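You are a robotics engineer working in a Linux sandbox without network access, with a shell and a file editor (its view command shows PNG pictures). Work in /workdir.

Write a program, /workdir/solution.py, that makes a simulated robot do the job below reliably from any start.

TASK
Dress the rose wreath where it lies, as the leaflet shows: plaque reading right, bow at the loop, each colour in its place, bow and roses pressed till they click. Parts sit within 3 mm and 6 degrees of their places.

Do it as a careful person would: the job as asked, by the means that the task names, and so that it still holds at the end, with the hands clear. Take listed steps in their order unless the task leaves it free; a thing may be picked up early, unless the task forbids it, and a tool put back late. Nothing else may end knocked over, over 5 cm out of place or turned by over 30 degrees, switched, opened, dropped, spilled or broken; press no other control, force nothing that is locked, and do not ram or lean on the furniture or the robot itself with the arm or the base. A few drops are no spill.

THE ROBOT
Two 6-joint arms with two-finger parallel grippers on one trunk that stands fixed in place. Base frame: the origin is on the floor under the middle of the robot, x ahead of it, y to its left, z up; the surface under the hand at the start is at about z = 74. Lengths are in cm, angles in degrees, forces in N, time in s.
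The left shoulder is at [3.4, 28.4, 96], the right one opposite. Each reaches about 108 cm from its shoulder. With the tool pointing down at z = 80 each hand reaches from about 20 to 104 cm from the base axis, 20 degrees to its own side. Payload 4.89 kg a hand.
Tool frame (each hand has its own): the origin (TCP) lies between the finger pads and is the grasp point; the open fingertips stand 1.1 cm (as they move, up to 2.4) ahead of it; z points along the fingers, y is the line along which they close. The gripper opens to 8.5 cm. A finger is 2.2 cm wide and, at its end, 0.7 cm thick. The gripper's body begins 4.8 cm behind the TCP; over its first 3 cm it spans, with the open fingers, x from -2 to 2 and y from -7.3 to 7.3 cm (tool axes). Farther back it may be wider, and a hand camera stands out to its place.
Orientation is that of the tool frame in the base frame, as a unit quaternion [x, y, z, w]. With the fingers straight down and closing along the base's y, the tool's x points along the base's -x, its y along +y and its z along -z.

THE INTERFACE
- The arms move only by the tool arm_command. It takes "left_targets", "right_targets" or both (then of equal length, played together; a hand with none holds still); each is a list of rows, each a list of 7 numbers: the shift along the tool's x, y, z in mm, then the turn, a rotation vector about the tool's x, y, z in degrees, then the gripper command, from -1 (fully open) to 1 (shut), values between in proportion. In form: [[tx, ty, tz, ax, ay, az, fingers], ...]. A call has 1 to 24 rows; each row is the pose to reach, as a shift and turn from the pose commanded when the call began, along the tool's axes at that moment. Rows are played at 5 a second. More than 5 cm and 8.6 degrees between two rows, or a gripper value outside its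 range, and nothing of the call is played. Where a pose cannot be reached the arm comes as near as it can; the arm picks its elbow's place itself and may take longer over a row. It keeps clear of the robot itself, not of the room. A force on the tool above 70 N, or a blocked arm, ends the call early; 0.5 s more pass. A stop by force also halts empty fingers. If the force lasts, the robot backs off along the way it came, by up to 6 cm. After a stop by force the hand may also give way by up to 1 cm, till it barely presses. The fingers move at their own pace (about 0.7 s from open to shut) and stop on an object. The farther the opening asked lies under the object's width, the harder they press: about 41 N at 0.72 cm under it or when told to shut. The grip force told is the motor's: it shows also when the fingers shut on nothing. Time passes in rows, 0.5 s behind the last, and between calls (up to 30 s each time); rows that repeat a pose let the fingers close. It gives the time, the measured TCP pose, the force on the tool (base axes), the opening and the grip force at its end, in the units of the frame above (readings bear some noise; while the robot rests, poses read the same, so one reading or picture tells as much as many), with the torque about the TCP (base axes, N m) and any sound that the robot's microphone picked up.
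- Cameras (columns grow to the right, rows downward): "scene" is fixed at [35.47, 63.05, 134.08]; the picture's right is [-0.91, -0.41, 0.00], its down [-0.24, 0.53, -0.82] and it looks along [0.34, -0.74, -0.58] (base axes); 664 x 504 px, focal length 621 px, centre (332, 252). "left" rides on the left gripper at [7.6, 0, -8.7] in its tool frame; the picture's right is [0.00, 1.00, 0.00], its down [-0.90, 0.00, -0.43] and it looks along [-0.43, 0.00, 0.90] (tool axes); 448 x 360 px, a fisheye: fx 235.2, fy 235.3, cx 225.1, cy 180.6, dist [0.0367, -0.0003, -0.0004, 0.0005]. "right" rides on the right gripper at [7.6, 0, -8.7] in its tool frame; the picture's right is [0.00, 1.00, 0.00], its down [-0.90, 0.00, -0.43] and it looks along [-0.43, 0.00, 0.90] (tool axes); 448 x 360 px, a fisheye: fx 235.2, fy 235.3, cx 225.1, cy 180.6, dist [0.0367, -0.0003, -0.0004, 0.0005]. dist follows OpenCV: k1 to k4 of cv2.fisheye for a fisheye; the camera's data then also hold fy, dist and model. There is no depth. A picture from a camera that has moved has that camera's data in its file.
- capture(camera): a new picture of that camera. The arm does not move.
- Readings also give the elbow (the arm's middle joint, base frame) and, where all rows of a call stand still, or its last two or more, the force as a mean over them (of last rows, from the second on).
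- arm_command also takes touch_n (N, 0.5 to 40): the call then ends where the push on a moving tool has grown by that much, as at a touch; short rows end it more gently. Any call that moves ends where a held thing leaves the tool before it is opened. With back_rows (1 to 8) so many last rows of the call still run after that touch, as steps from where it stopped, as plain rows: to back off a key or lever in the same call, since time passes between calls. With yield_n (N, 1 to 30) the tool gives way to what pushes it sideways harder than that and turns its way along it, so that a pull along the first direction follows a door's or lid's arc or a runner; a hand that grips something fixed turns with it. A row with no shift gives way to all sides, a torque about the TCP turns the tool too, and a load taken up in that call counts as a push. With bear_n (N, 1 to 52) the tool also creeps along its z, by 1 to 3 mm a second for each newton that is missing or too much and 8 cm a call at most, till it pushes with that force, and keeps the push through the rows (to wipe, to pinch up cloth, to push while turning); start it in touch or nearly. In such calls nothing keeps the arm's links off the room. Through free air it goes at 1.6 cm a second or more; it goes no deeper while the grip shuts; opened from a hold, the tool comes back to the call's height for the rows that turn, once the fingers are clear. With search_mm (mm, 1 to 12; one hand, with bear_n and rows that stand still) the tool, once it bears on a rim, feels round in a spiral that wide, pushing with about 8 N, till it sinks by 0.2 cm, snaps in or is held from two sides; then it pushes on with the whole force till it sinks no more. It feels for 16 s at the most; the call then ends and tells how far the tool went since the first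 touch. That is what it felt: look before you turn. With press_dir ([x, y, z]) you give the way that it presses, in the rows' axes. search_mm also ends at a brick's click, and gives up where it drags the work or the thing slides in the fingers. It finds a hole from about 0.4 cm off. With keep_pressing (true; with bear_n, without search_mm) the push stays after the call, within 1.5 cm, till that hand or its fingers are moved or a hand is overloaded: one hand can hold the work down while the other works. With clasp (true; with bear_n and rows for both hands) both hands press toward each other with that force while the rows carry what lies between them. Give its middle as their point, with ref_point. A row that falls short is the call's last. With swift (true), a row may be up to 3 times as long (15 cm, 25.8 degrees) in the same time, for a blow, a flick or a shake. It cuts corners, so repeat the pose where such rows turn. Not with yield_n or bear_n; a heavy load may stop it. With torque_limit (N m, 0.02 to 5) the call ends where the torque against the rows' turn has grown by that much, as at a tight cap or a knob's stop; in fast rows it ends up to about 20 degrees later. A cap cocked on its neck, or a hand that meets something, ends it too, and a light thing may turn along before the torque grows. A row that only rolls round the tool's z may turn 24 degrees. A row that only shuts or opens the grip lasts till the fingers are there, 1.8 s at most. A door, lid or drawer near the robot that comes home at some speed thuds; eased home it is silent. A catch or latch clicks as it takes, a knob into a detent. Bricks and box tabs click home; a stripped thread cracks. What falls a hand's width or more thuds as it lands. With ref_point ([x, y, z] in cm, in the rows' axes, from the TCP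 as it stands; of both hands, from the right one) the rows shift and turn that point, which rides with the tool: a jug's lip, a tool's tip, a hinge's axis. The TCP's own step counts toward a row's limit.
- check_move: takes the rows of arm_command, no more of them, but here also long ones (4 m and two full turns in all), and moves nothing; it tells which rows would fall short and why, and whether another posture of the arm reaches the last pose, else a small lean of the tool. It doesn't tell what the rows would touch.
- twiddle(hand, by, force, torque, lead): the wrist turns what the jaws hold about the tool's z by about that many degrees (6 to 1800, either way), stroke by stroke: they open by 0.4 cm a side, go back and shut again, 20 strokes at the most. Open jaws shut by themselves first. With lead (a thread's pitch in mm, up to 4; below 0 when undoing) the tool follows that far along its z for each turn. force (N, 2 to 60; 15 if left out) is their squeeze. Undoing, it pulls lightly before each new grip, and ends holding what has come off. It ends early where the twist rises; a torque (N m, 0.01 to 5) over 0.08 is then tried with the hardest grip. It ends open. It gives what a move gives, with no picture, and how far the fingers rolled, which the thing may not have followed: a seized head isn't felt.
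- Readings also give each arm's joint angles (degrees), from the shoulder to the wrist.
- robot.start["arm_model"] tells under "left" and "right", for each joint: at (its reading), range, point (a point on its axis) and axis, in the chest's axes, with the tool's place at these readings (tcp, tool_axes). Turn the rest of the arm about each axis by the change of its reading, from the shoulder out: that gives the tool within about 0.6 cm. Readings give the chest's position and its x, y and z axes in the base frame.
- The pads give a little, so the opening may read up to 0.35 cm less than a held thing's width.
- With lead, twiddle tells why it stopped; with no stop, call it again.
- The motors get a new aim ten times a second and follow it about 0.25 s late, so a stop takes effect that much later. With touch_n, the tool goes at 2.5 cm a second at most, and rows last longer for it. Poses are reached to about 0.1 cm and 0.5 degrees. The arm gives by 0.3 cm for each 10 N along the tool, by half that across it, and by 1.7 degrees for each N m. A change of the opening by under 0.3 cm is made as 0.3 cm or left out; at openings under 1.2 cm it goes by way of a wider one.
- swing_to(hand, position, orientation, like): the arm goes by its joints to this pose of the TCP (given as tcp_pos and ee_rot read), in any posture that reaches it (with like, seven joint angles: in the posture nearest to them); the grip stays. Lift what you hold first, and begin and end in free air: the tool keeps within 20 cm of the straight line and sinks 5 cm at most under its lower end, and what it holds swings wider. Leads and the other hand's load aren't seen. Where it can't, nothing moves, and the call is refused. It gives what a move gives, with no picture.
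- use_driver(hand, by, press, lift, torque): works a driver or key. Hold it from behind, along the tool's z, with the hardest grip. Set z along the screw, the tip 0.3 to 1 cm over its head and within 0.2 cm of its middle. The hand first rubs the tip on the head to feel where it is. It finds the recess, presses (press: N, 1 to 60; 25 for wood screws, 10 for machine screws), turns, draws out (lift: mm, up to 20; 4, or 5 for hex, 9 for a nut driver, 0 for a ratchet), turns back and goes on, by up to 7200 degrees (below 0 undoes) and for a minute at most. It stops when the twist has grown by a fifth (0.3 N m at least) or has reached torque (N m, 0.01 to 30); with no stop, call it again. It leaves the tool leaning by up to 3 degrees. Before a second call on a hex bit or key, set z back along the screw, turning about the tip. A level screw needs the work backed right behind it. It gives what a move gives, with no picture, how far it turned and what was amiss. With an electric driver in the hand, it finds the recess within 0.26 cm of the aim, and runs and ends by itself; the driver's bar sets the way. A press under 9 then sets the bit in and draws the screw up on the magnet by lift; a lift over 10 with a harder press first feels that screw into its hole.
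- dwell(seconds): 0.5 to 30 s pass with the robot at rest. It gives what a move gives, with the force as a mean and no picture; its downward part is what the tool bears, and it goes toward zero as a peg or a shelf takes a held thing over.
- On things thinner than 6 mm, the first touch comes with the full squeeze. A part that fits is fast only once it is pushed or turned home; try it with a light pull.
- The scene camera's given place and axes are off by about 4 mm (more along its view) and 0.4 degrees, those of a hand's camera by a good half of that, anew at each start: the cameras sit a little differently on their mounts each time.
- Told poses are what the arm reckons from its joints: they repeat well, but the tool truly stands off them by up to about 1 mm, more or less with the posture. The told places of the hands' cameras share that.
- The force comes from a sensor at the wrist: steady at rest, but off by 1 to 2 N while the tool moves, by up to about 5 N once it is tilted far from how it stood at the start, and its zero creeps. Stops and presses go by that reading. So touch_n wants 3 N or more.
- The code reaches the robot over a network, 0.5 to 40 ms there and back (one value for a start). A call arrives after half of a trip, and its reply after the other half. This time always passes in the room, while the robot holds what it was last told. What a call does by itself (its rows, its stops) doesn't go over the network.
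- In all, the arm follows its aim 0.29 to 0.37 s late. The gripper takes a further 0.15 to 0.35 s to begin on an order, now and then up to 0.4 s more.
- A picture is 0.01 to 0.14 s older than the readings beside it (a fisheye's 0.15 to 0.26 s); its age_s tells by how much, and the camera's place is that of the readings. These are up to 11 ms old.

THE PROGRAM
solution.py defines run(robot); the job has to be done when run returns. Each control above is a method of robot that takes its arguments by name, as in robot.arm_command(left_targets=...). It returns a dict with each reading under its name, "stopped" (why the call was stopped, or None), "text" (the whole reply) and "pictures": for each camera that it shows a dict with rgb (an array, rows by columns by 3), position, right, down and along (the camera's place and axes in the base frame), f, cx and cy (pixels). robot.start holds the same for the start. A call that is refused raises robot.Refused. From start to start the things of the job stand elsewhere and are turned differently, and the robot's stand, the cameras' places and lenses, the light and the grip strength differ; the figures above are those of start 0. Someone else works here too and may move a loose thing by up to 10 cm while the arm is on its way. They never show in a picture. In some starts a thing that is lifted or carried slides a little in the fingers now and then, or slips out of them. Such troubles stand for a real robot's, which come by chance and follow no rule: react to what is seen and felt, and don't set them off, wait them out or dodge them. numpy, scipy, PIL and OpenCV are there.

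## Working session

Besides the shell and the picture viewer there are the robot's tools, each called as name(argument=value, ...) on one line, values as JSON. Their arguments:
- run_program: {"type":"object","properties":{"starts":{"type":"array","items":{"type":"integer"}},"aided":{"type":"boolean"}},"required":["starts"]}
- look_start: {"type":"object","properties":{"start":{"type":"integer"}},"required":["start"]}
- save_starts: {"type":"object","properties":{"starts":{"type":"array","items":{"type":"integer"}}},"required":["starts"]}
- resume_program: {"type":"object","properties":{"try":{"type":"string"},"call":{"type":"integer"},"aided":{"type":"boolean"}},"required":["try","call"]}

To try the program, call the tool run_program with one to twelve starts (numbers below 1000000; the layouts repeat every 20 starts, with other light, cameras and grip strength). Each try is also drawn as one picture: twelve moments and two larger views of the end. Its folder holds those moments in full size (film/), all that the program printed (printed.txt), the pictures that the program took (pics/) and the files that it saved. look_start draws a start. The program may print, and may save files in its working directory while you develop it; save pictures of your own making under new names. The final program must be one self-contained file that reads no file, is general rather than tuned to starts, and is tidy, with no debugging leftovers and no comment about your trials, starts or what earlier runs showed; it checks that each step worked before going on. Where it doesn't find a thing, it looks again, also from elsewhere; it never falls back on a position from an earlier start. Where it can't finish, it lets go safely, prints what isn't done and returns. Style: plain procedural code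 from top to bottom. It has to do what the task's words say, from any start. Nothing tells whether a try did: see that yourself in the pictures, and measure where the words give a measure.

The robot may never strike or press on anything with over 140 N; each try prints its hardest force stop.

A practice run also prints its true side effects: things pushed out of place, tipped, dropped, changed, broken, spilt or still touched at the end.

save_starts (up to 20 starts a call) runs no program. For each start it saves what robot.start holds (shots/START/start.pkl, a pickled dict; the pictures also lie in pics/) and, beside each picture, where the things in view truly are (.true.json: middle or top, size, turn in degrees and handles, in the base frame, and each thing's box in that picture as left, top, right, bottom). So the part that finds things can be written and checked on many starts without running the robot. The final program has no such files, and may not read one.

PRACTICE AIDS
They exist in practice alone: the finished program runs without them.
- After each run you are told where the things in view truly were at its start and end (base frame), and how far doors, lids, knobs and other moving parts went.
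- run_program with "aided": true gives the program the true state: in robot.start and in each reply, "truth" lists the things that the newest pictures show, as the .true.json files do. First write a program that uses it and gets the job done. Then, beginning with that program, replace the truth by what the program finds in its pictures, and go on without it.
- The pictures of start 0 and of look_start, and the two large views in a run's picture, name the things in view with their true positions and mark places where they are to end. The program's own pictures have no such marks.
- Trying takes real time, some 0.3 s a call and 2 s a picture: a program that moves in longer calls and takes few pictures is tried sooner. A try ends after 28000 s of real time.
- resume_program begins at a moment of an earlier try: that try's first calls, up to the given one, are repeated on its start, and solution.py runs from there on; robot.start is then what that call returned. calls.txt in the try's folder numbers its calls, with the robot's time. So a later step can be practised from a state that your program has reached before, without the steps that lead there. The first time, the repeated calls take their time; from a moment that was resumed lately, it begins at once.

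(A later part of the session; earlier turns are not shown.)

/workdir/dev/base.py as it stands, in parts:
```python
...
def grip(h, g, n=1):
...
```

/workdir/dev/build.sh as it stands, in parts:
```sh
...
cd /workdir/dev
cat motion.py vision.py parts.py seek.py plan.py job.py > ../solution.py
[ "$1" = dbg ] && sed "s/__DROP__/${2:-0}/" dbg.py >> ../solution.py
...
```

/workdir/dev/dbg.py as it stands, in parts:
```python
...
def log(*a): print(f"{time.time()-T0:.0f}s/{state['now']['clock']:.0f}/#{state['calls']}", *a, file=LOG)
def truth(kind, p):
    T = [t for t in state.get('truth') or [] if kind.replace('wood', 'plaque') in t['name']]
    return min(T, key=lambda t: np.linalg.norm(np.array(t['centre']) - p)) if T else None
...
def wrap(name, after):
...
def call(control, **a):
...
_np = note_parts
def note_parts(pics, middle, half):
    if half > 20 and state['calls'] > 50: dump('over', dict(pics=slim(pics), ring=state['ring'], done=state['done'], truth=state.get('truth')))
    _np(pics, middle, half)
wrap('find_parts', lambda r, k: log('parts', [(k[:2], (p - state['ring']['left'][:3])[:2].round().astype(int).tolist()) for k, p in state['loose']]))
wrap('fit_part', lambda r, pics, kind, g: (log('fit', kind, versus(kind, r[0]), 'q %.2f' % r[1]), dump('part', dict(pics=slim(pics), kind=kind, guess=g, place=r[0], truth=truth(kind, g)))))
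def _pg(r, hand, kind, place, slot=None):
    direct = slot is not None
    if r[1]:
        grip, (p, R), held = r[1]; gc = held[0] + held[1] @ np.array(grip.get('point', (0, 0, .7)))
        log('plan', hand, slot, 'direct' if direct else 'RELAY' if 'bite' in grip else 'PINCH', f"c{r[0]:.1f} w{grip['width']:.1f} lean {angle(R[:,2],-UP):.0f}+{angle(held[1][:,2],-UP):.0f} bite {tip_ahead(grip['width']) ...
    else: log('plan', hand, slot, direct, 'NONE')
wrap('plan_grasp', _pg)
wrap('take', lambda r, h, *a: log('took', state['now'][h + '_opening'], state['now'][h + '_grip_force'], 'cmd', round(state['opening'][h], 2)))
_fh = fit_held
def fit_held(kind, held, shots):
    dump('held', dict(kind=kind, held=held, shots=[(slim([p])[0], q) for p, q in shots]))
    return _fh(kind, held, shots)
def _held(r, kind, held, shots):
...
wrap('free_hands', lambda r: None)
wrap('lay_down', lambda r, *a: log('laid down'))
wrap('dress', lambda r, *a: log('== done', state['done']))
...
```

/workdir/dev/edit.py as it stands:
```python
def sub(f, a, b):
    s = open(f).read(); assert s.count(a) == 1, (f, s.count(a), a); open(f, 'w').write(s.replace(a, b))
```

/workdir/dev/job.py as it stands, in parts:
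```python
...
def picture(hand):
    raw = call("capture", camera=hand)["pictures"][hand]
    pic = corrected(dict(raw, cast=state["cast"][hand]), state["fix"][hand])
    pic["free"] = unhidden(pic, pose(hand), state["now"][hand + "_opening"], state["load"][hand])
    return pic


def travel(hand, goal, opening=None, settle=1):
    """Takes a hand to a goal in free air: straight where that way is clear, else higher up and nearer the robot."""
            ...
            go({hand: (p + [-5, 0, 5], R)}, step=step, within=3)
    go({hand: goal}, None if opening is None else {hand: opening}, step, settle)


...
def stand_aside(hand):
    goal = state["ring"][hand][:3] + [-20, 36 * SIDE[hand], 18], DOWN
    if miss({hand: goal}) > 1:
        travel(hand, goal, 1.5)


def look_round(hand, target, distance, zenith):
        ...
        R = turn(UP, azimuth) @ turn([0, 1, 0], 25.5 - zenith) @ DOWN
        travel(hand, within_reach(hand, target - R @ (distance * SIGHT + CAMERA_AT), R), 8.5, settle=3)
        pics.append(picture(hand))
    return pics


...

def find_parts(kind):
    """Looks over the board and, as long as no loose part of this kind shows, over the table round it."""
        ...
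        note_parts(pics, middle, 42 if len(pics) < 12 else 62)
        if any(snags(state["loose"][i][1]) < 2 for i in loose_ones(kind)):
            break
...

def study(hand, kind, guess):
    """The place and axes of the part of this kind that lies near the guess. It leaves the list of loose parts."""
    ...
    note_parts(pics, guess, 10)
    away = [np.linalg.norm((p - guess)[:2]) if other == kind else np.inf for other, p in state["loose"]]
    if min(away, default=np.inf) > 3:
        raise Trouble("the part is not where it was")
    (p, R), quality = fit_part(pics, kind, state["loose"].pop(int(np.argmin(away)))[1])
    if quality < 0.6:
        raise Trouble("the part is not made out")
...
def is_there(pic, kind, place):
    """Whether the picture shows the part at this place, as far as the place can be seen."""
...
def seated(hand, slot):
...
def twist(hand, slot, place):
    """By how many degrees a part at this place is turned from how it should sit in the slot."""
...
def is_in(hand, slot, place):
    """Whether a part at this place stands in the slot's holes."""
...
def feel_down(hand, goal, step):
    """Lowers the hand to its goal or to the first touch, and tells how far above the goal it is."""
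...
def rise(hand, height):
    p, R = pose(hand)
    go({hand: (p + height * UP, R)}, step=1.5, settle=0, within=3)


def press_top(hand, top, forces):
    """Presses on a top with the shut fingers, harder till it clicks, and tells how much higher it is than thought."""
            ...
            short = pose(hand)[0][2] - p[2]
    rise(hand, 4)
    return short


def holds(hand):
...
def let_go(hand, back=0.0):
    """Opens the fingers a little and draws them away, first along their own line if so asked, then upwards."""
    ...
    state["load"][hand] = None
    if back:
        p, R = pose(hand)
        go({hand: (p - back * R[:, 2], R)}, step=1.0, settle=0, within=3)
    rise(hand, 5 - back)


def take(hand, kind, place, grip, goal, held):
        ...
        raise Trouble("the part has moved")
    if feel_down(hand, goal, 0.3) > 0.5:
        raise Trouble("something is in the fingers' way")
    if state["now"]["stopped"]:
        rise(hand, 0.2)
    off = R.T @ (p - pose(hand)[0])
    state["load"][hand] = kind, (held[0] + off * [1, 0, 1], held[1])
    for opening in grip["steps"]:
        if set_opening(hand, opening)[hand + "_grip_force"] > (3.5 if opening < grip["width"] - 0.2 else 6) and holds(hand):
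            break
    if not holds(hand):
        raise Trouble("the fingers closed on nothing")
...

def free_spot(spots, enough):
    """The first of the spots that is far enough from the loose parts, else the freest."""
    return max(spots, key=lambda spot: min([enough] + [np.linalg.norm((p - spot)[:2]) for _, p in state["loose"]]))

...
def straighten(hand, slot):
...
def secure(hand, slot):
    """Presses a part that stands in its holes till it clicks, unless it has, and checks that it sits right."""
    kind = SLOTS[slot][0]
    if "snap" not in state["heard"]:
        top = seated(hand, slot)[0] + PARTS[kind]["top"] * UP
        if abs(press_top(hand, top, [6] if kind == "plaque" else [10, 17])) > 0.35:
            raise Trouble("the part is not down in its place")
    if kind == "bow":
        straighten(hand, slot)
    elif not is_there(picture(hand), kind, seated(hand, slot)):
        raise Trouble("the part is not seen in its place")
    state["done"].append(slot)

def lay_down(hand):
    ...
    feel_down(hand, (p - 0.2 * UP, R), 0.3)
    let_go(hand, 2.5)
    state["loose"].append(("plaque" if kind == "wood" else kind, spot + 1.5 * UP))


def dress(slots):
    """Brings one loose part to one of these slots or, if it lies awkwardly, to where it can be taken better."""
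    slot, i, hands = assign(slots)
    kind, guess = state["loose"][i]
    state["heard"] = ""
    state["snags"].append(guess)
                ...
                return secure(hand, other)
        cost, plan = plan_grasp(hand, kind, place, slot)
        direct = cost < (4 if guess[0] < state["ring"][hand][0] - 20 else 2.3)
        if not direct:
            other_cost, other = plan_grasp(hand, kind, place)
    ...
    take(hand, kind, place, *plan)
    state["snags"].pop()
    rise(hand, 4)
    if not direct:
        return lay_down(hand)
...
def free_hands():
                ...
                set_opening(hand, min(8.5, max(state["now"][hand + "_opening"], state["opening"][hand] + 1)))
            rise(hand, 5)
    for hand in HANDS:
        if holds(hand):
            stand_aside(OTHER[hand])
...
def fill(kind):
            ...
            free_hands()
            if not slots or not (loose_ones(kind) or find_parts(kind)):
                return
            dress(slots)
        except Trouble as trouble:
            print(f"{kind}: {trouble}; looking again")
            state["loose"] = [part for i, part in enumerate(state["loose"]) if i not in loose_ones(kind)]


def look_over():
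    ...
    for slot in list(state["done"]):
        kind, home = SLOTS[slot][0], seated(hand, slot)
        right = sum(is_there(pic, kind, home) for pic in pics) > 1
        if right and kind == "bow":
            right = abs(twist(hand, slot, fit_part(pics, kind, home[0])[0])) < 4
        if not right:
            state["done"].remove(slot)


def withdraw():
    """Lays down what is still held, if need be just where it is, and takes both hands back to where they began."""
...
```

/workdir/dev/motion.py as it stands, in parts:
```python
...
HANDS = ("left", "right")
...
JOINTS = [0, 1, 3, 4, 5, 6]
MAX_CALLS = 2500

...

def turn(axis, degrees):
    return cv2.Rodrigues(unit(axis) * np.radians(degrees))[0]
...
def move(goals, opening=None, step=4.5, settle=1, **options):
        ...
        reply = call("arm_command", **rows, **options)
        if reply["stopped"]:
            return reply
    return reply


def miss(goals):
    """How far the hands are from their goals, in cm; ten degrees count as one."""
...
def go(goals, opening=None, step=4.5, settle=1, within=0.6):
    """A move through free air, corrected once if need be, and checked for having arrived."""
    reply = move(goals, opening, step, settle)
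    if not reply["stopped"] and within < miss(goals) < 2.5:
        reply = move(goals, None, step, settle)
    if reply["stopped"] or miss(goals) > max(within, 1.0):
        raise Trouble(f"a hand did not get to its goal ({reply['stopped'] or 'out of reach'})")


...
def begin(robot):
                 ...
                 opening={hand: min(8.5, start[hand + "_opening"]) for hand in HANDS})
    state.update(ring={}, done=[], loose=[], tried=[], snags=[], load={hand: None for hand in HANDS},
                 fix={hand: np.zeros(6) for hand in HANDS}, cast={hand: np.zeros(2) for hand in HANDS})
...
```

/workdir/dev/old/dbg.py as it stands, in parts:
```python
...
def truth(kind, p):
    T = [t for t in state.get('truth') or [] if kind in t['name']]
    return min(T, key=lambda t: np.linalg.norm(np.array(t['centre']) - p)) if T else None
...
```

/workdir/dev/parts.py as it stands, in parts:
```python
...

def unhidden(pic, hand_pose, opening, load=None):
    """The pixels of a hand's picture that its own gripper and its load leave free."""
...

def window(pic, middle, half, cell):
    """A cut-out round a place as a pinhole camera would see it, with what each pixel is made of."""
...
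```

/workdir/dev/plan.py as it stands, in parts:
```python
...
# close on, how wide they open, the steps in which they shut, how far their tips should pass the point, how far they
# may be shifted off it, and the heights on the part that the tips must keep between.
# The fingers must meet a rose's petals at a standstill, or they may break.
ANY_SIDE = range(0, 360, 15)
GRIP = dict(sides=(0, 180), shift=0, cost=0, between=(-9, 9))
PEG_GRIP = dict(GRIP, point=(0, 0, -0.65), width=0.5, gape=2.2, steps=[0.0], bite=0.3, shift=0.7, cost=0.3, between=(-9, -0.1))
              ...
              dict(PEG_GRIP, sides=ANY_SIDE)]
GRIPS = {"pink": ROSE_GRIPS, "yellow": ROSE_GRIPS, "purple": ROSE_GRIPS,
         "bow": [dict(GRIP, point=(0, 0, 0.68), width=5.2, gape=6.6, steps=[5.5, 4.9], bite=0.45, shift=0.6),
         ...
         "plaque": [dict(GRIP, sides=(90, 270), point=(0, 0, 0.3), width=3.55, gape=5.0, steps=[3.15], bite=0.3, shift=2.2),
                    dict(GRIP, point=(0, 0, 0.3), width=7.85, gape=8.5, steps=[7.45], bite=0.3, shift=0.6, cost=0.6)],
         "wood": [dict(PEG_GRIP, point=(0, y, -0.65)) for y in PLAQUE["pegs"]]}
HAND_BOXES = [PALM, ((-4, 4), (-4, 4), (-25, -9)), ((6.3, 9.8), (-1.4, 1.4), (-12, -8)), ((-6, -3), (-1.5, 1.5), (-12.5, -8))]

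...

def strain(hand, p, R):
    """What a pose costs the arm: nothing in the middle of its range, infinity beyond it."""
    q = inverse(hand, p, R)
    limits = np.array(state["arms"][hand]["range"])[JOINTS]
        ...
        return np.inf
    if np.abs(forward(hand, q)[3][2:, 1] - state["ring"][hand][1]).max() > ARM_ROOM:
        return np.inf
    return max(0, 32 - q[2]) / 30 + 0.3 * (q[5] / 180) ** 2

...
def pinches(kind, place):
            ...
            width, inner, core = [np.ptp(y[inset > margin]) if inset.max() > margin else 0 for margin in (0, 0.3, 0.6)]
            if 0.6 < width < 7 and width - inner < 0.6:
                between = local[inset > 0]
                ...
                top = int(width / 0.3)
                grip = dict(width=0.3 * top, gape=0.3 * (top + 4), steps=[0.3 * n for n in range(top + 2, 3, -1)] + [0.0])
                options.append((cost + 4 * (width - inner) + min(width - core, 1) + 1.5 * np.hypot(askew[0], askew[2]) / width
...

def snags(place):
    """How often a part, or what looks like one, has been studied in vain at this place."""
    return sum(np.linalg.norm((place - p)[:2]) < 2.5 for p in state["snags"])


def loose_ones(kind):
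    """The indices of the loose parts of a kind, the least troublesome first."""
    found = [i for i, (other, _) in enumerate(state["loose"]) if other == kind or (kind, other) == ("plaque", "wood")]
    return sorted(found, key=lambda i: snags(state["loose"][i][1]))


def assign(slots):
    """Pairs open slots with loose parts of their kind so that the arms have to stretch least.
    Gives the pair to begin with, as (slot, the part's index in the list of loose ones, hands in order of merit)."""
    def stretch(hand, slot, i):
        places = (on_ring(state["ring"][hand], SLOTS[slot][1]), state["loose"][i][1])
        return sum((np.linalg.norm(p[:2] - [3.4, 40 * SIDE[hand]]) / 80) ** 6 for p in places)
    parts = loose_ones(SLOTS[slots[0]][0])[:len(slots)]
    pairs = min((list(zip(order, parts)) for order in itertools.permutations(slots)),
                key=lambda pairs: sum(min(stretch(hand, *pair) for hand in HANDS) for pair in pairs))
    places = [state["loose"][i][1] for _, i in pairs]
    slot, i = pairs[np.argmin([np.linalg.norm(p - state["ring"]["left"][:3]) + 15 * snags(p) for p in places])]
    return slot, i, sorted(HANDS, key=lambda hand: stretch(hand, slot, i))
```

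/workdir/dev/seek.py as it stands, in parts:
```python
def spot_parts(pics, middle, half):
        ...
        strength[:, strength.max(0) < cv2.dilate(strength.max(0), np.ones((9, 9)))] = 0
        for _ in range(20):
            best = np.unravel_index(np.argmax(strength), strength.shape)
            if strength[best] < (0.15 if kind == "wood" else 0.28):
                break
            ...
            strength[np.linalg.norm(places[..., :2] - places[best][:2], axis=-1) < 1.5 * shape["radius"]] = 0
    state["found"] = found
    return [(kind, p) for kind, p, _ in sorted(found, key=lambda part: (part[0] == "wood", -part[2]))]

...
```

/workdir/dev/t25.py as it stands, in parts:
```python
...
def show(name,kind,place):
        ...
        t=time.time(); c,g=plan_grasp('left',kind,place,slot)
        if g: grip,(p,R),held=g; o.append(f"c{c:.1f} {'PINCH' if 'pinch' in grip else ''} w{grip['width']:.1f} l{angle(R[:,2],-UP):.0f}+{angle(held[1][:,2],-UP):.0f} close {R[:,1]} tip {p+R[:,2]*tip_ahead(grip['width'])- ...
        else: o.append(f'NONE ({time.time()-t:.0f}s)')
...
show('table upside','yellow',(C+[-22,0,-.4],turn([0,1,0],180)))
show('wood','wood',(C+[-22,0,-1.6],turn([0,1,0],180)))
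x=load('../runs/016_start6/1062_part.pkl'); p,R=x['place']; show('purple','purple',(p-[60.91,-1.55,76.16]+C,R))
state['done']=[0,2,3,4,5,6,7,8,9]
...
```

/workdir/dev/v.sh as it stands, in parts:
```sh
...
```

```bash
cd /workdir/dev; W=150 ./v.sh 017_start19 825 1260 | grep -v "parts\|NONE" | head -64; python3 stats.py 017 v | head -70
```

```text
#825 lay_down TROUBLE a hand did not get to its goal (out of reach)
#829 feel 2.38 [ 0.03 -0.02]
#832 laid down
#838 fit yellow [47.31 28.39 75.77] err [ 0.11 -1.31  0.77] tilt 97/51 q 0.90
#838 plan left None RELAY c0.0 w3.3 lean 2+99 bite 0.60 shift 0.0
#841 feel 1.72 [-0.    0.03]
#841 take TROUBLE something is in the fingers' way
#841 dress TROUBLE something is in the fingers' way
#856 fit yellow [47.37 28.49 75.9 ] err [ 0.17 -1.21  0.9 ] tilt 88/51 q 0.92
#856 plan left None RELAY c0.3 w3.3 lean 2+90 bite 0.60 shift 0.0
#860 feel 1.46 [-0.04 -0.02]
#860 take TROUBLE something is in the fingers' way
#860 dress TROUBLE something is in the fingers' way
#888 fit yellow [46.64 27.94 74.68] err [-0.16  1.54 -0.92] tilt 52/156 q 0.91
#888 plan left 6 direct c1.6 w3.3 lean 22+30 bite 0.45 shift -0.0
#891 feel 1.96 [ 0.04 -0.02]
#891 take TROUBLE something is in the fingers' way
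#891 dress TROUBLE something is in the fingers' way
#919 fit yellow [47.27 28.16 75.73] err [ 0.07 -1.54  0.73] tilt 104/51 q 0.91
#919 plan left None RELAY c0.4 w3.3 lean 23+81 bite 0.60 shift 0.0
#922 feel 1.46 [ 0.04 -0.01]
#922 take TROUBLE something is in the fingers' way
#922 dress TROUBLE something is in the fingers' way
#949 fit yellow [47.29 28.39 75.7 ] err [ 0.09 -1.31  0.7 ] tilt 93/51 q 0.90
#949 plan left None RELAY c0.5 w3.3 lean 6+99 bite 0.60 shift 0.0
#952 feel 1.82 [0.01 0.03]
#952 take TROUBLE something is in the fingers' way
#952 dress TROUBLE something is in the fingers' way
#979 fit yellow [47.28 28.52 76.05] err [ 0.08 -1.18  1.05] tilt 87/51 q 0.91
#979 plan left None RELAY c0.6 w0.5 lean 3+90 bite 0.30 shift 0.7
#982 feel 0.64 [ 0.04 -0.  ]
#982 take TROUBLE something is in the fingers' way
#982 dress TROUBLE something is in the fingers' way
#1009 fit yellow [47.4  28.29 75.62] err [ 0.2  -1.61  0.62] tilt 109/50 q 0.95
#1009 plan left None RELAY c0.8 w3.3 lean 10+99 bite 0.60 shift 0.0
#1013 feel 1.77 [0.01 0.02]
#1013 take TROUBLE something is in the fingers' way
#1013 dress TROUBLE something is in the fingers' way
#1041 fit yellow [47.26 28.38 75.71] err [ 0.06 -1.52  0.71] tilt 101/51 q 0.89
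#1041 plan left None RELAY c0.8 w0.5 lean 2+99 bite 0.30 shift -0.7
#1045 feel 0.38 [0.06 0.03]
#1047 take TROUBLE the fingers closed on nothing
#1075 fit yellow [46.69 29.24 75.28] err [-0.51 -0.86  0.28] tilt 49/51 q 0.91
#1075 plan left 6 direct c1.1 w3.3 lean 29+20 bite 0.60 shift 0.0
#1078 feel 1.03 [-0.   -0.02]
#1078 take TROUBLE something is in the fingers' way
#1078 dress TROUBLE something is in the fingers' way
#1105 fit yellow [46.76 29.33 75.43] err [-0.44 -0.87  0.43] tilt 42/51 q 0.92
#1105 plan left 6 direct c1.1 w3.3 lean 24+20 bite 0.60 shift -0.0
#1109 feel 0.70 [-0.02 -0.01]
#1109 take TROUBLE something is in the fingers' way
#1109 dress TROUBLE something is in the fingers' way
#1136 fit yellow [46.76 29.59 75.24] err [-0.44 -0.71  0.24] tilt 41/51 q 0.94
#1136 plan left 6 direct c1.1 w3.3 lean 14+30 bite 0.60 shift 0.0
#1139 feel 0.16 [0.02 0.09]
#1144 take TROUBLE the fingers closed on nothing
#1171 fit yellow [46.93 29.56 75.2 ] err [ 0.23 -0.74  0.2 ] tilt 48/51 q 0.86
#1171 plan left 6 direct c1.1 w3.3 lean 28+20 bite 0.60 shift -0.0
#1174 feel 1.70 [ 0.01 -0.07]
#1174 take TROUBLE something is in the fingers' way
#1174 dress TROUBLE something is in the fingers' way
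#1201 fit yellow [46.86 29.58 75.19] err [ 0.16 -0.72  0.19] tilt 46/51 q 0.87
#1201 plan left 6 direct c1.2 w3.3 lean 26+20 bite 0.60 shift 0.0
#1204 feel 1.68 [ 0.04 -0.01]
('bow', 'PINCH', 'ok') 1
('bow', 'RELAY', 'ok') 11
('bow', 'direct', 'lost in lift') 1
('bow', 'direct', 'ok') 19
('plaque', 'PINCH', 'ok') 2
('plaque', 'PINCH', 'the fingers closed on nothing') 28
('plaque', 'RELAY', 'ok') 22
('plaque', 'RELAY', 'the fingers closed on nothing') 11
('plaque', 'RELAY', 'the part has moved') 2
('plaque', 'direct', 'ok') 31
('plaque', 'direct', 'the fingers closed on nothing') 12
('plaque', 'direct', 'the part has moved') 1
('rose', 'PINCH', 'lost in lift') 15
('rose', 'PINCH', 'ok') 16
('rose', 'PINCH', 'the fingers closed on nothing') 2
('rose', 'PINCH', 'the part sits wrongly in the fingers') 4
('rose', 'RELAY', 'lost in lift') 1
('rose', 'RELAY', 'ok') 44
('rose', 'RELAY', "something is in the fingers' way") 6
('rose', 'RELAY', 'the fingers closed on nothing') 1
('rose', 'direct', 'ok') 138
('rose', 'direct', "something is in the fingers' way") 7
('rose', 'direct', 'the fingers closed on nothing') 2
('wood', 'PINCH', 'ok') 1
('wood', 'RELAY', 'ok') 5
12 311 bow direct c1.9 w5.2 lean 28+30 bite 0.30 shift 0.0 58/58 5.18 18.5 cmd 4.9 lost in lift
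12 557 pink PINCH c4.7 w2.1 lean 0+44 bite -0.50 shift 0.3 44/51 1.87 11.2 cmd 1.5 ok
12 665 yellow PINCH c4.6 w2.1 lean 0+45 bite -0.51 shift 0.3 45/50 1.94 6.5 cmd 1.8 lost in lift
12 686 yellow PINCH c4.6 w2.4 lean 0+47 bite -0.03 shift 1.1 47/50 2.66 7.4 cmd 2.4 lost in lift
12 706 yellow PINCH c4.8 w2.4 lean 0+48 bite 0.45 shift 1.2 48/51 2.48 13.3 cmd 2.1 ok
13 1027 yellow PINCH c5.5 w2.4 lean 0+43 bite 0.52 shift -1.1 43/37 2.51 19.9 cmd 2.1 ok
13 1068 yellow PINCH c4.5 w2.7 lean 0+48 bite -0.53 shift -0.0 48/46 2.51 7.1 cmd 2.4 lost in lift
13 1089 yellow PINCH c4.6 w2.7 lean 0+48 bite -0.53 shift 0.1 48/41 2.57 6.7 cmd 2.4 lost in lift
13 1111 yellow PINCH c5.0 w2.1 lean 0+38 bite -0.69 shift 0.3 38/41 2.05 11.0 cmd 1.8 lost in lift
13 1132 yellow PINCH c5.2 w1.2 lean 0+46 bite -0.78 shift -1.1 46/46 1.52 16.0 cmd 1.2 ok
13 1204 yellow RELAY c2.0 w3.3 lean 26+27 bite 0.45 shift 0.5 39/35 2.81 5.6 cmd 2.7 lost in lift
13 1268 yellow PINCH c4.5 w1.8 lean 0+52 bite -0.57 shift -0.1 52/51 1.72 12.6 cmd 1.5 lost in lift
13 1300 yellow PINCH c4.4 w2.1 lean 0+50 bite -0.30 shift 0.1 50/51 2.08 10.6 cmd 1.8 lost in lift
13 1321 yellow PINCH c4.8 w2.4 lean 0+46 bite -0.27 shift 0.7 46/50 1.95 7.8 cmd 1.8 lost in lift
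13 1344 yellow PINCH c3.7 w3.0 lean 0+48 bite -0.29 shift 0.1 48/51 3.23 11.0 cmd 3.0 ok
14 400 pink PINCH c3.3 w2.1 lean 0+48 bite 0.22 shift -0.2 48/51 2.43 13.5 cmd 2.1 ok
14 760 yellow direct c3.8 w3.3 lean 45+40 bite 0.45 shift -0.0 85/84  the fingers closed on nothing
14 839 yellow PINCH c4.2 w0.9 lean 0+88 bite -0.98 shift -0.6 88/81  the fingers closed on nothing
14 860 yellow PINCH c4.3 w0.9 lean 0+88 bite -0.98 shift -0.1 88/75  the fingers closed on nothing
14 893 yellow PINCH c5.1 w2.7 lean 0+76 bite -0.22 shift 0.1 76/65 3.0 9.0 cmd 2.7 ok
14 1013 purple PINCH c4.0 w2.4 lean 0+34 bite -0.14 shift -0.1 34/31  the part sits wrongly in the fingers
14 1109 purple PINCH c4.7 w1.5 lean 0+58 bite -0.60 shift 0.8 58/47 1.59 13.3 cmd 1.2 ok
15 388 yellow PINCH c4.1 w1.8 lean 0+62 bite -0.38 shift -0.1 62/63 1.81 8.9 cmd 1.5 ok
15 516 yellow PINCH c5.7 w1.5 lean 20+58 bite -0.59 shift -0.6 60/51  the part sits wrongly in the fingers
15 625 purple PINCH c4.7 w3.3 lean 0+0 bite 0.24 shift 0.8 0/30  the part sits wrongly in the fingers
15 671 purple PINCH c4.6 w2.7 lean 0+28 bite -0.29 shift 1.0 28/29 2.6 5.1 cmd 2.4 lost in lift
15 692 purple PINCH c5.3 w3.0 lean 0+28 bite 0.22 shift -0.6 28/27 3.29 7.7 cmd 3.0 ok
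16 211 bow PINCH c3.1 w1.8 lean 0+29 bite -0.56 shift 1.8 29/30 2.12 17.6 cmd 1.8 ok
16 512 pink PINCH c5.0 w2.4 lean 0+59 bite -0.34 shift -0.9 59/50 2.48 16.3 cmd 2.1 lost in lift
16 544 pink PINCH c4.7 w0.6 lean 0+60 bite -1.12 shift 1.2 60/63  the part sits wrongly in the fingers
16 574 pink PINCH c4.4 w2.1 lean 0+74 bite -0.22 shift 0.7 74/71 2.31 9.9 cmd 2.1 ok
16 711 yellow PINCH c5.2 w1.8 lean 20+52 bite -0.32 shift -0.6 53/66 1.84 16.8 cmd 1.5 lost in lift
16 743 yellow PINCH c5.0 w2.7 lean 0+53 bite 0.43 shift -0.3 53/68 2.48 15.3 cmd 2.1 ok
16 911 yellow PINCH c5.3 w2.1 lean 0+47 bite -0.53 shift -0.2 47/51 1.8 15.2 cmd 1.5 ok
17 456 pink PINCH c4.8 w2.4 lean 0+43 bite -0.49 shift 0.6 43/61 2.28 7.5 cmd 2.1 lost in lift
17 477 pink PINCH c4.9 w1.5 lean 0+47 bite -0.79 shift 0.3 47/65 1.48 10.9 cmd 1.2 ok
17 773 yellow PINCH c3.7 w2.1 lean 0+47 bite 0.22 shift 0.3 47/50 2.45 11.7 cmd 2.1 lost in lift
17 796 yellow PINCH c4.0 w2.1 lean 0+47 bite 0.22 shift 0.3 47/50 2.24 16.4 cmd 1.8 lost in lift
17 857 yellow PINCH c3.7 w3.0 lean 0+51 bite -0.31 shift 0.0 51/51 3.25 8.1 cmd 3.0 ok
18 329 pink PINCH c3.3 w2.1 lean 0+50 bite 0.45 shift 0.3 50/51 2.47 11.5 cmd 2.1 ok
19 248 pink PINCH c5.6 w2.7 lean 0+39 bite -0.20 shift 0.9 39/50 2.61 4.5 cmd 2.4 lost in lift
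19 838 yellow RELAY c0.0 w3.3 lean 2+99 bite 0.60 shift 0.0 97/51  something is in the fingers' way
19 856 yellow RELAY c0.3 w3.3 lean 2+90 bite 0.60 shift 0.0 88/51  something is in the fingers' way
19 888 yellow direct c1.6 w3.3 lean 22+30 bite 0.45 shift -0.0 52/156  something is in the fingers' way
19 919 yellow RELAY c0.4 w3.3 lean 23+81 bite 0.60 shift 0.0 104/51  something is in the fingers' way
```

```bash
cd /workdir/dev; cp job.py job_v3.py; cp plan.py plan_v3.py; cp motion.py motion_v3.py; cat > /tmp/e.py <<'EOF'
from edit import sub
# ---- motion
sub('motion.py', "MAX_CALLS = 2500", "MAX_CALLS = 3500")
sub('motion.py', """        if reply["stopped"]:
            return reply
    return reply
""", """        if reply["stopped"] or miss({hand: at(last / count) for hand, (at, _, _) in routes.items()}) > 3:
            break
    return reply
""")
sub('motion.py', '''    """A move through free air, corrected once if need be, and checked for having arrived."""
    reply = move(goals, opening, step, settle)
''', '''    """A move through free air, corrected once if need be. Hands that cannot get there come back."""
    before = {hand: pose(hand) for hand in goals}
    reply = move(goals, opening, step, settle)
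''')
sub('motion.py', '''    if reply["stopped"] or miss(goals) > max(within, 1.0):
        raise Trouble(f"a hand did not get to its goal ({reply['stopped'] or 'out of reach'})")
''', '''    if reply["stopped"]:
        raise Trouble(reply["stopped"])
    if miss(goals) > max(within, 1.0):
        move(before, step=step)
        raise Trouble("a hand cannot get to its goal")
''')
sub('motion.py', "tried=[], snags=[], load=", "tried=[], snags=[], detours=0, load=")
# ---- parts
sub('parts.py', '''def unhidden(pic, hand_pose, opening, load=None):''', '''def blank(pic, corners):
    """Marks the pixels that a convex thing covers as telling nothing."""
    cv2.fillConvexPoly(pic["free"], cv2.convexHull(np.round(project(pic, corners)).astype(np.int32)), 0)


def unhidden(pic, hand_pose, opening, load=None):''')
s=open('parts.py').read(); a=s.index('def unhidden'); b=s.index('def window'); open('parts.py','w').write(s[:a]+s[b:])
sub('job.py', '''    raw = call("capture", camera=hand)["pictures"][hand]
    pic = corrected(dict(raw, cast=state["cast"][hand]), state["fix"][hand])
    pic["free"] = unhidden(pic, pose(hand), state["now"][hand + "_opening"], state["load"][hand])
    return pic
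''', '''    """A new picture of a hand's camera, with the pixels that its own gripper and its load leave free."""
    raw = call("capture", camera=hand)["pictures"][hand]
    pic = corrected(dict(raw, cast=state["cast"][hand]), state["fix"][hand])
    pic["free"] = np.ones(pic["rgb"].shape[:2], np.float32)
    (p, R), load = pose(hand), state["load"][hand]
    pieces = [box(*[np.linspace(*ends, 4) for ends in sides]) for sides in finger_boxes(state["now"][hand + "_opening"]) + [PALM]]
    for piece in pieces + ([part_points(*load)] if load else []):
        blank(pic, p + piece @ R.T)
    return pic
''')
# ---- seek
sub('seek.py', '''(0.15 if kind == "wood" else 0.28)''', '''0.28''')
sub('seek.py', '''    state["found"] = found\n''', '')
# ---- plan
sub('plan.py', '''# may be shifted off it, and the heights on the part that the tips must keep between.
''', '''# may be shifted off it, the heights on the part that the tips must keep between, and how much deeper they may feel.
''')
sub('plan.py', "shift=0, cost=0, between=(-9, 9))", "shift=0, cost=0, between=(-9, 9), deeper=0)")
sub('plan.py', '''GRIPS = {"pink"''', '''ENDS_GRIP = dict(GRIP, point=(0, 0, 0.3), width=7.85, gape=8.5, steps=[7.45], bite=0.3, shift=0.6, cost=0.6)
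GRIPS = {"pink"''')
sub('plan.py', '''                    dict(GRIP, point=(0, 0, 0.3), width=7.85, gape=8.5, steps=[7.45], bite=0.3, shift=0.6, cost=0.6)],
         "wood": [dict(PEG_GRIP, point=(0, y, -0.65)) for y in PLAQUE["pegs"]]}
''', '''                    ENDS_GRIP, *[dict(ENDS_GRIP, point=(x, 0, 0.55), cost=2.5, deeper=0.4) for x in (-0.9, 0.9)],
                    *[dict(PEG_GRIP, point=(0, y, -0.65)) for y in PLAQUE["pegs"]]]}
''')
sub('plan.py', '''def strain(hand, p, R):
    """What a pose costs the arm: nothing in the middle of its range, infinity beyond it."""
''', '''def parking(hand):
    return state["ring"][hand][:3] + [-20, 38 * SIDE[hand], 18]


def strain(hand, p, R):
    """What a pose costs the arm: nothing in the middle of its range; infinity beyond it, by the wall or by the other hand."""
''')
sub('plan.py', '''    if np.abs(forward(hand, q)[3][2:, 1] - state["ring"][hand][1]).max() > ARM_ROOM:
        return np.inf
''', '''    forearm = forward(hand, q)[3][2:]
    if np.abs(forearm[:, 1] - state["ring"][hand][1]).max() > ARM_ROOM or min(apart(at, parking(OTHER[hand])) for at in (*forearm, p)) < 21:
        return np.inf
''')
sub('motion.py', '''def turn(axis, degrees):''', '''def apart(p, q):
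    """The distance between two places, seen from above."""
    return np.hypot(p[0] - q[0], p[1] - q[1])


def turn(axis, degrees):''')
sub('plan.py', "width - inner < 0.6:", '''width - inner < (0.3 if kind == "plaque" else 0.6):''')
sub('plan.py', "for n in range(top + 2, 3, -1)] + [0.0])", "for n in range(top + 2, 3, -1)] + [0.0], deeper=0.4)")
s=open('plan.py').read(); a=s.index('def snags'); 
open('plan.py','w').write(s[:a]+'''def snags(place):
    """How often a part, or what looks like one, has been studied in vain at this place."""
    return sum(apart(place, p) < 2.5 for p in state["snags"])


def on_holder(place):
    ring = state["ring"]["left"]
    return gaps((place - ring[:3])[None] @ turn(UP, ring[3]), np.array(FIXTURE[2:6])).min() < 0.5


def loose_ones(kind):
    """The places of the loose parts of a kind, the least troublesome first."""
    return sorted((p for other, p in state["loose"] if other == kind), key=snags)


def assign(slots):
    """Pairs open slots with loose parts of their kind so that the arms have to stretch least.
    Gives the pair to begin with, stray parts first, as (slot, the part's place, hands in order of merit)."""
    def stretch(hand, slot, place):
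        return sum((apart(p, [3.4, 40 * SIDE[hand]]) / 80) ** 6 for p in (on_ring(state["ring"][hand], SLOTS[slot][1]), place))
    places = loose_ones(SLOTS[slots[0]][0])[:len(slots)]
    pairs = min((list(zip(order, places)) for order in itertools.permutations(slots)),
                key=lambda pairs: sum(min(stretch(hand, *pair) for hand in HANDS) for pair in pairs))
    slot, place = min(pairs, key=lambda pair: apart(pair[1], state["ring"]["left"]) + 30 * on_holder(pair[1]) + 8 * snags(pair[1]))
    return slot, place, sorted(HANDS, key=lambda hand: stretch(hand, slot, place))
''')
# ---- job
sub('job.py', "def travel(hand, goal, opening=None, settle=1):", "def travel(hand, goal, opening=None, settle=1, within=0.6):")
sub('job.py', "{hand: opening}, step, settle)", "{hand: opening}, step, settle, within)")
sub('job.py', '''    goal = state["ring"][hand][:3] + [-20, 36 * SIDE[hand], 18], DOWN
''', '''    goal = parking(hand), DOWN
''')
sub('job.py', "R), 8.5, settle=3)\n        pics.append", "R), 8.5, settle=3, within=8)\n        pics.append")
s=open('job.py').read(); a=s.index('def note_parts'); b=s.index('def find_parts')
open('job.py','w').write(s[:a]+'''def note_parts(pics, middle, half):
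    """Brings the list of loose parts up to date within a square round a place.
    Till the plaque is in, wood that belongs to nothing else may be the plaque."""
    ring = state["ring"]["left"]
    state["loose"] = [(kind, p) for kind, p in state["loose"] if np.abs(p - middle)[:2].max() > half - 2]
    for kind, p in spot_parts(pics, np.r_[middle[:2], ring[2]], half):
        known = [(SLOTS[slot][0], on_ring(ring, SLOTS[slot][1])) for slot in state["done"]] + state["loose"]
        x, y, _ = (p - ring[:3]) @ turn(UP, ring[3])
        likely = TABLE_FRONT < x < LEAFLET_FOOT + 0.5 and abs(y) < 62 and np.abs(p - middle)[:2].max() < half - 1
        if kind == "wood":
            kind = "plaque"
            likely = likely and 0 not in state["done"] and abs(y) < 35 and not on_holder(p) and all(apart(p, q) > 2 for _, q in known)
        if likely and all(other != kind or apart(p, q) > 1.4 * PARTS[kind]["radius"] for other, q in known):
            state["loose"].append((kind, p))


'''+s[b:])
sub('job.py', '''any(snags(state["loose"][i][1]) < 2 for i in loose_ones(kind))''', '''any(snags(p) < 2 for p in loose_ones(kind))''')
sub('job.py', '''    away = [np.linalg.norm((p - guess)[:2]) if other == kind else np.inf for other, p in state["loose"]]
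    if min(away, default=np.inf) > 3:
        raise Trouble("the part is not where it was")
''', '''    away = [apart(p, guess) if other == kind else np.inf for other, p in state["loose"]]
    if min(away, default=np.inf) > 3:
        raise Trouble("the part is not where it was")
    for pic, slot in itertools.product(pics, state["done"]):
        if SLOTS[slot][0] == kind:
            blank(pic, part_points(kind, seated(hand, slot)))
''')
sub('job.py', "if quality < 0.6:", "if quality < 0.55:")
sub('job.py', '''    if back:
        p, R = pose(hand)
        go({hand: (p - back * R[:, 2], R)}, step=1.0, settle=0, within=3)
    rise(hand, 5 - back)
''', '''    if back:
        p, R = pose(hand)
        go({hand: (p - back * R[:, 2], R)}, step=1.0, settle=0, within=3)
    rise(hand, 5 - back / 2)
''')
sub('job.py', '''    if feel_down(hand, goal, 0.3) > 0.5:
        raise Trouble("something is in the fingers' way")
    if state["now"]["stopped"]:
        rise(hand, 0.2)
    off = R.T @ (p - pose(hand)[0])
    state["load"][hand] = kind, (held[0] + off * [1, 0, 1], held[1])
    for opening in grip["steps"]:
        if set_opening(hand, opening)[hand + "_grip_force"] > (3.5 if opening < grip["width"] - 0.2 else 6) and holds(hand):
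            break
''', '''    if feel_down(hand, (p - grip["deeper"] * UP, R), 0.3) > 0.5 + grip["deeper"]:
        raise Trouble("something is in the fingers' way")
    if state["now"]["stopped"]:
        rise(hand, max(0.2, tip_ahead(grip["width"]) - tip_ahead(grip["gape"]) + 0.05))
    off, at_rest = R.T @ (p - pose(hand)[0]), state["now"][hand + "_wrist_force"]
    state["load"][hand] = kind, (held[0] + off * [1, 0, 1], held[1])
    for opening in grip["steps"]:
        reply = set_opening(hand, opening)
        if reply[hand + "_grip_force"] > (3.5 if opening < grip["width"] - 0.2 else 6) and holds(hand):
            break
        if grip["deeper"] and apart(reply[hand + "_wrist_force"], at_rest) > 7:
            state["load"][hand] = None
            raise Trouble("a finger pushes on something fixed")
''')
sub('job.py', '''def free_spot(spots, enough):''', '''def stir(hand, kind, place):
    """Nudges a part that has not let itself be taken, so that it comes to lie differently."""
    middle, around, options = place[0] + PARTS[kind]["middle"] * place[1][:, 2], solids(hand), []
    for heading, height in itertools.product(range(0, 360, 30), (-0.2, 0.3, 0.8)):
        R = turn(UP, heading % 180 - 90) @ DOWN
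        way = turn(UP, heading)[:, 0]
        edge = middle + way * ((part_points(kind, place) - middle) @ way).min() + (height + tip_ahead(0)) * UP
        ends = edge - 1.5 * way, edge + 0.8 * way
        gap = min(room(hand, p + hand_points(0) @ R.T, around) for p in ends)
        if gap > 0.15:
            options.append((height + max(0, 1 - gap) + strain(hand, edge, R) + (heading * len(state["snags"]) % 7) / 20, ends, R))
    if options:
        _, (first, last), R = min(options, key=lambda option: option[0])
        travel(hand, (first + 4.5 * UP, R), 0.0, settle=4)
        short = feel_down(hand, (first, R), 0.3)
        move({hand: (last + short * UP, R)}, step=0.15, touch_n=3)
        rise(hand, 5)
    raise Trouble("the part lies badly")


def free_spot(spots, enough):''')
sub('job.py', '''[np.linalg.norm((p - spot)[:2]) for _, p in state["loose"]]''', '''[apart(p, spot) for _, p in state["loose"]]''')
sub('job.py', '''    kind = SLOTS[slot][0]
    if "snap" not in state["heard"]:
        top = seated(hand, slot)[0] + PARTS[kind]["top"] * UP
        if abs(press_top(hand, top, [6] if kind == "plaque" else [10, 17])) > 0.35:
            raise Trouble("the part is not down in its place")
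    if kind == "bow":
        straighten(hand, slot)
    elif not is_there(picture(hand), kind, seated(hand, slot)):
        raise Trouble("the part is not seen in its place")
''', '''    kind, home = SLOTS[slot][0], seated(hand, slot)
    if "snap" not in state["heard"]:
        if abs(press_top(hand, home[0] + PARTS[kind]["top"] * UP, [6] if kind == "plaque" else [10, 17])) > 0.35:
            raise Trouble("the part is not down in its place")
    if kind == "bow":
        straighten(hand, slot)
    elif not (is_in(hand, slot, study(hand, kind, home[0])) if kind == "plaque" else is_there(picture(hand), kind, home)):
        raise Trouble("the part does not sit right in its place")
''')
sub('job.py', '''    let_go(hand, 2.5)
    state["loose"].append(("plaque" if kind == "wood" else kind, spot + 1.5 * UP))
''', '''    let_go(hand, 4)
    state["loose"].append((kind, spot + 1.5 * UP))
''')
sub('job.py', '''    slot, i, hands = assign(slots)
    kind, guess = state["loose"][i]
''', '''    slot, guess, hands = assign(slots)
    kind = SLOTS[slot][0]
''')
sub('job.py', '''        cost, plan = plan_grasp(hand, kind, place, slot)
        direct = cost < (4 if guess[0] < state["ring"][hand][0] - 20 else 2.3)
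''', '''        if snags(guess) % 4 == 0:
            stir(hand, kind, place)
        cost, plan = plan_grasp(hand, kind, place, slot)
        direct = cost < (4 if guess[0] < state["ring"][hand][0] - 20 else 2.3) + 0.5 * max(0, state["detours"] - 1)
''')
sub('job.py', '''    state["snags"].pop()
    rise(hand, 4)
''', '''    rise(hand, 4)
    state["snags"].pop()
    state["detours"] = 0 if direct else state["detours"] + 1
''')
sub('job.py', '''            rise(hand, 5)
    for hand in HANDS:
        if holds(hand):''', '''            p, R = pose(hand)
            move({hand: (p + 5 * UP, R)}, step=1.5)
    for hand in HANDS:
        if holds(hand):''')
sub('job.py', '''    for _ in range(20):
        slots = [slot''', '''    all_well = True
    for _ in range(30):
        slots = [slot''')
sub('job.py', '''            if not slots or not (loose_ones(kind) or find_parts(kind)):
                return
            dress(slots)
        except Trouble as trouble:
            print(f"{kind}: {trouble}; looking again")
            state["loose"] = [part for i, part in enumerate(state["loose"]) if i not in loose_ones(kind)]
''', '''            if not slots or not (all_well and loose_ones(kind) or find_parts(kind)):
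                return
            dress(slots)
            all_well = True
        except Trouble as trouble:
            print(f"{kind}: {trouble}; looking again")
            all_well = False
''')
sub('job.py', '''        if right and kind == "bow":
            right = abs(twist(hand, slot, fit_part(pics, kind, home[0])[0])) < 4
''', '''        if right and not PARTS[kind]["round"]:
            place, _ = fit_part(pics, kind, home[0])
            right = is_in(hand, slot, place) and abs(twist(hand, slot, place)) < 4
''')
sub('dbg.py', "if kind.replace('wood', 'plaque') in t['name']", "if kind in t['name']")
sub('dbg.py', "wrap('lay_down', ", "wrap('stir', lambda r, *a: None)\nwrap('lay_down', ")
EOF
PYTHONPATH=. python3 /tmp/e.py && ./build.sh && grep -n '"wood"' plan.py job.py; python3 -m pyflakes ../solution.py 2>&1 | head
```

```text
1460 ../solution.py
plan.py:144:    pieces = PARTS[kind]["body"] + PARTS[kind]["wood"]
job.py:93:        if kind == "wood":
python3.13: No module named pyflakes
```

```bash
cd /workdir/dev; cat > /tmp/e.py <<'EOF'
from edit import sub
sub('job.py', "ends = edge - 1.5 * way, edge + 0.8 * way", "ends = edge - 1.6 * way, edge + 0.2 * way")
sub('job.py', ''' + (heading * len(state["snags"]) % 7) / 20, ends''', ", ends")
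sub('t25.py', "show('wood','wood',", "state['done']=[]; show('wood','plaque',")
sub('t25.py', "x=load('../runs/016_start6", """show('edge','plaque',(C+[-24,0,-.4],turn([0,1,0],90)))
for f in (1204,1225,1357,1461):
    x=load(f'../runs/017_start12/{f}_part.pkl'); p,R=x['place']; show(f'sunk {f}','plaque',(p-[70.9,3.45,76.25]+C,R))
state['done']=[0,1,2,3,4,5,6]
x=load('../runs/016_start6""")
sub('t25.py', "'PINCH' if 'pinch' in grip", "'PINCH' if 'bite' not in grip")
EOF
PYTHONPATH=. python3 /tmp/e.py; cat t12.py; (python3 t25.py > /tmp/t25.txt 2>&1 &) ; cat > t33.py <<'EOF'
# plaque fit in the look-over pictures
exec(open('lib.py').read()); import re
for d in sorted(glob.glob('../runs/01[67]_start*')):
    L=open(d+'/log.txt').read().splitlines()
    ring=[l for l in L if ' ring ' in l][0]; C=np.array(ring.split('[')[1].split(']')[0].split(),float)
    for l in [l for l in L if 'LOOKED' in l and '[0,' in l][:1]:
        n=int(l.split('#')[1].split()[0]); x=load(f'{d}/{n:04d}_part.pkl'); t=time.time()
        pics=[fat(p) for p in x['pics']]; (p,R),q=fit_part(pics,'plaque',C[:3])
        print(d[8:],p-C[:3],rotvec(R),'q%.2f'%q,np.round(reading(pics,(p,R)),2),'%.0fs'%(time.time()-t),flush=True)
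EOF
python3 t33.py; sleep 20; cat /tmp/t25.txt
```

```text
for f in ('motion','vision','parts','seek','plan'): exec(open(f+'.py').read())
from sheet import *; import glob,json,time,sys
np.set_printoptions(precision=1,suppress=True,linewidth=200)
class Rb: pass
def true_place(t,C):
    """approximate pose from the truth record"""
    kind=[k for k in PARTS if k in t['name']][0]; c=np.array(t['centre']); tilt=t['tilt']; R=turn(UP,t['yaw']+90)
    if kind=='bow':
        R=R@(turn([0,1,0],tilt) if tilt>45 else turn([1,0,0],tilt)); off=[-1.1,0,.12]
        if tilt<45 and R[:2,2]@(C+[10,18,0]-c)[:2]>0: R=turn(UP,t['yaw']+90)@turn([1,0,0],-tilt)
    elif kind=='plaque':
        R=R@turn([0,1,0],tilt); off=[0,0,-.1]
        rest=C+[10,-18,0]
        if R[:2,2]@(rest-c)[:2]>0: R=turn(UP,t['yaw']+90)@turn([0,1,0],-tilt)
    else:
        off=[0,0,.4]; rel=c-C; blk=np.array([np.clip(rel[0],-8,2),np.sign(rel[1])*np.clip(abs(rel[1]),13.5,22.5)])
        away=rel[:2]-blk; R=turn(UP,np.degrees(np.arctan2(away[1],away[0])))@turn([0,1,0],tilt)
    return kind,(c-R@off,R)
for s in range(20):
    rb=Rb(); rb.start=load(f'../shots/{s}/start.pkl'); begin(rb)
    T={}
    for f in sorted(glob.glob(f'../shots/{s}/pics/*.true.json')):
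        for t in json.load(open(f))['things']: T[(t['name'],tuple(t['centre']))]=t
    T=list(T.values()); C=np.array([t for t in T if 'ring' in t['name']][0]['centre'])+[-1.4,0,.7]
    P=[true_place(t,C) for t in T if any(k in t['name'] for k in('rose','bow','plaque'))]
    state.update(ring={h:np.r_[C,0] for h in HANDS},done=[],loose=[(k,p+R[:,2]*PARTS[k]['middle']) for k,(p,R) in P])
    out=[]; t0=time.time()
    for kind in ('plaque','bow','pink','yellow','purple'):
        while True:
            slots=[i for i,(k,_) in enumerate(SLOTS) if k==kind and i not in state['done']]
            if not slots: break
            slot,i,hands=assign(slots); state['loose'].pop(i); _,place=P.pop(i)
            h=hands[0]
            for direct in (True,False):
                c,g=plan_grasp(h,kind,place,slot if direct else None)
                if not g: out.append(f'{kind}!!NONE')
                elif (c>.8 and kind in('bow','plaque')) or c>1.7 or not direct:
                    grip,(p,R),held=g; tilt=angle(held[1][:,2],-UP); gc=held[0]+held[1]@np.array(grip["point"])
                    out.append(f"{kind[:2] if direct else 'RELAY'}{h[0]} t{angle(place[1][:,2],UP):.0f} w{grip['width']} l{angle(R[:,2],-UP):.0f}+{tilt:.0f} b{tip_ahead(grip['width'])-gc[2]:.2f} s{gc[0]:.1f} c{c:.1f}")
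                if c<2.2: break
            state['done'].append(slot)
    print(s,'%.0fs'%(time.time()-t0),' | '.join(out),flush=True)
016_start10 [-0.04 -0.14 -0.02] [-0.    0.   -0.36] q0.92 [0.89 0.18] 1s
016_start11 [-0.04  0.02 -0.  ] [0.   0.   0.06] q0.95 [0.92 0.24] 1s
016_start3 [ 0.04 -0.14 -0.01] [-0.   -0.   -1.16] q0.95 [0.91 0.25] 1s
016_start4 [-0.12 -0.15  0.02] [ 0.    0.   -0.18] q0.93 [0.9  0.21] 1s
016_start6 [-0.05 -0.07 -0.15] [0.   0.   0.31] q0.95 [0.9  0.21] 1s
016_start7 [ 0.09 -0.06  0.03] [ 0.    0.   -0.14] q0.93 [0.9  0.25] 1s
opening -3.5 az0 ['c2.7  w3.3 l26+25 close [0. 1. 0.] tip [-3.63  0.   -0.32] (1s)', 'c2.3  w3.3 l24+27 close [0. 1. 0.] tip [-4.08  0.   -0.12] (2s)']
opening -3.5 az45 ['NONE (1s)', 'c5.0 PINCH w2.7 l0+51 close [-0. -1. -0.] tip [-3.09  0.01 -0.65] (3s)']
opening -3.5 az90 ['NONE (1s)', 'c4.4 PINCH w2.1 l0+51 close [0. 1. 0.] tip [-3.18 -0.1  -0.4 ] (3s)']
opening -3.5 az180 ['c3.6  w3.3 l26+25 close [0. 1. 0.] tip [-2.98  0.    0.03] (1s)', 'c2.4  w3.3 l30+81 close [0. 1. 0.] tip [-3.65  0.   -0.31] (2s)']
opening -3.5 upside ['NONE (0s)', 'c5.3  w0.5 l45+135 close [0. 1. 0.] tip [-4.21  0.    1.33] (1s)']
opening 3.5 az0 ['NONE (1s)', 'c2.4  w3.3 l30+81 close [0. 1. 0.] tip [ 3.65  0.   -0.31] (2s)']
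opening 3.5 az45 ['NONE (1s)', 'c5.0 PINCH w2.7 l0+51 close [-0. -1. -0.] tip [ 3.01  0.01 -0.65] (3s)']
opening 3.5 az90 ['NONE (1s)', 'c5.3 PINCH w1.8 l0+51 close [0. 1. 0.] tip [ 3.37 -0.32  0.36] (4s)']Traceback (most recent call last):
  File "/workdir/dev/t33.py", line 7, in <module>
    n=int(l.split('#')[1].split()[0]); x=load(f'{d}/{n:04d}_part.pkl'); t=time.time()
                                         ~~~~^^^^^^^^^^^^^^^^^^^^^^^^^
  File "/workdir/dev/sheet.py", line 2, in load
    def load(f): return pickle.load(open(f,'rb'))
                                    ~~~~^^^^^^^^
FileNotFoundError: [Errno 2] No such file or directory: '../runs/016_start8/1243_part.pkl'
```

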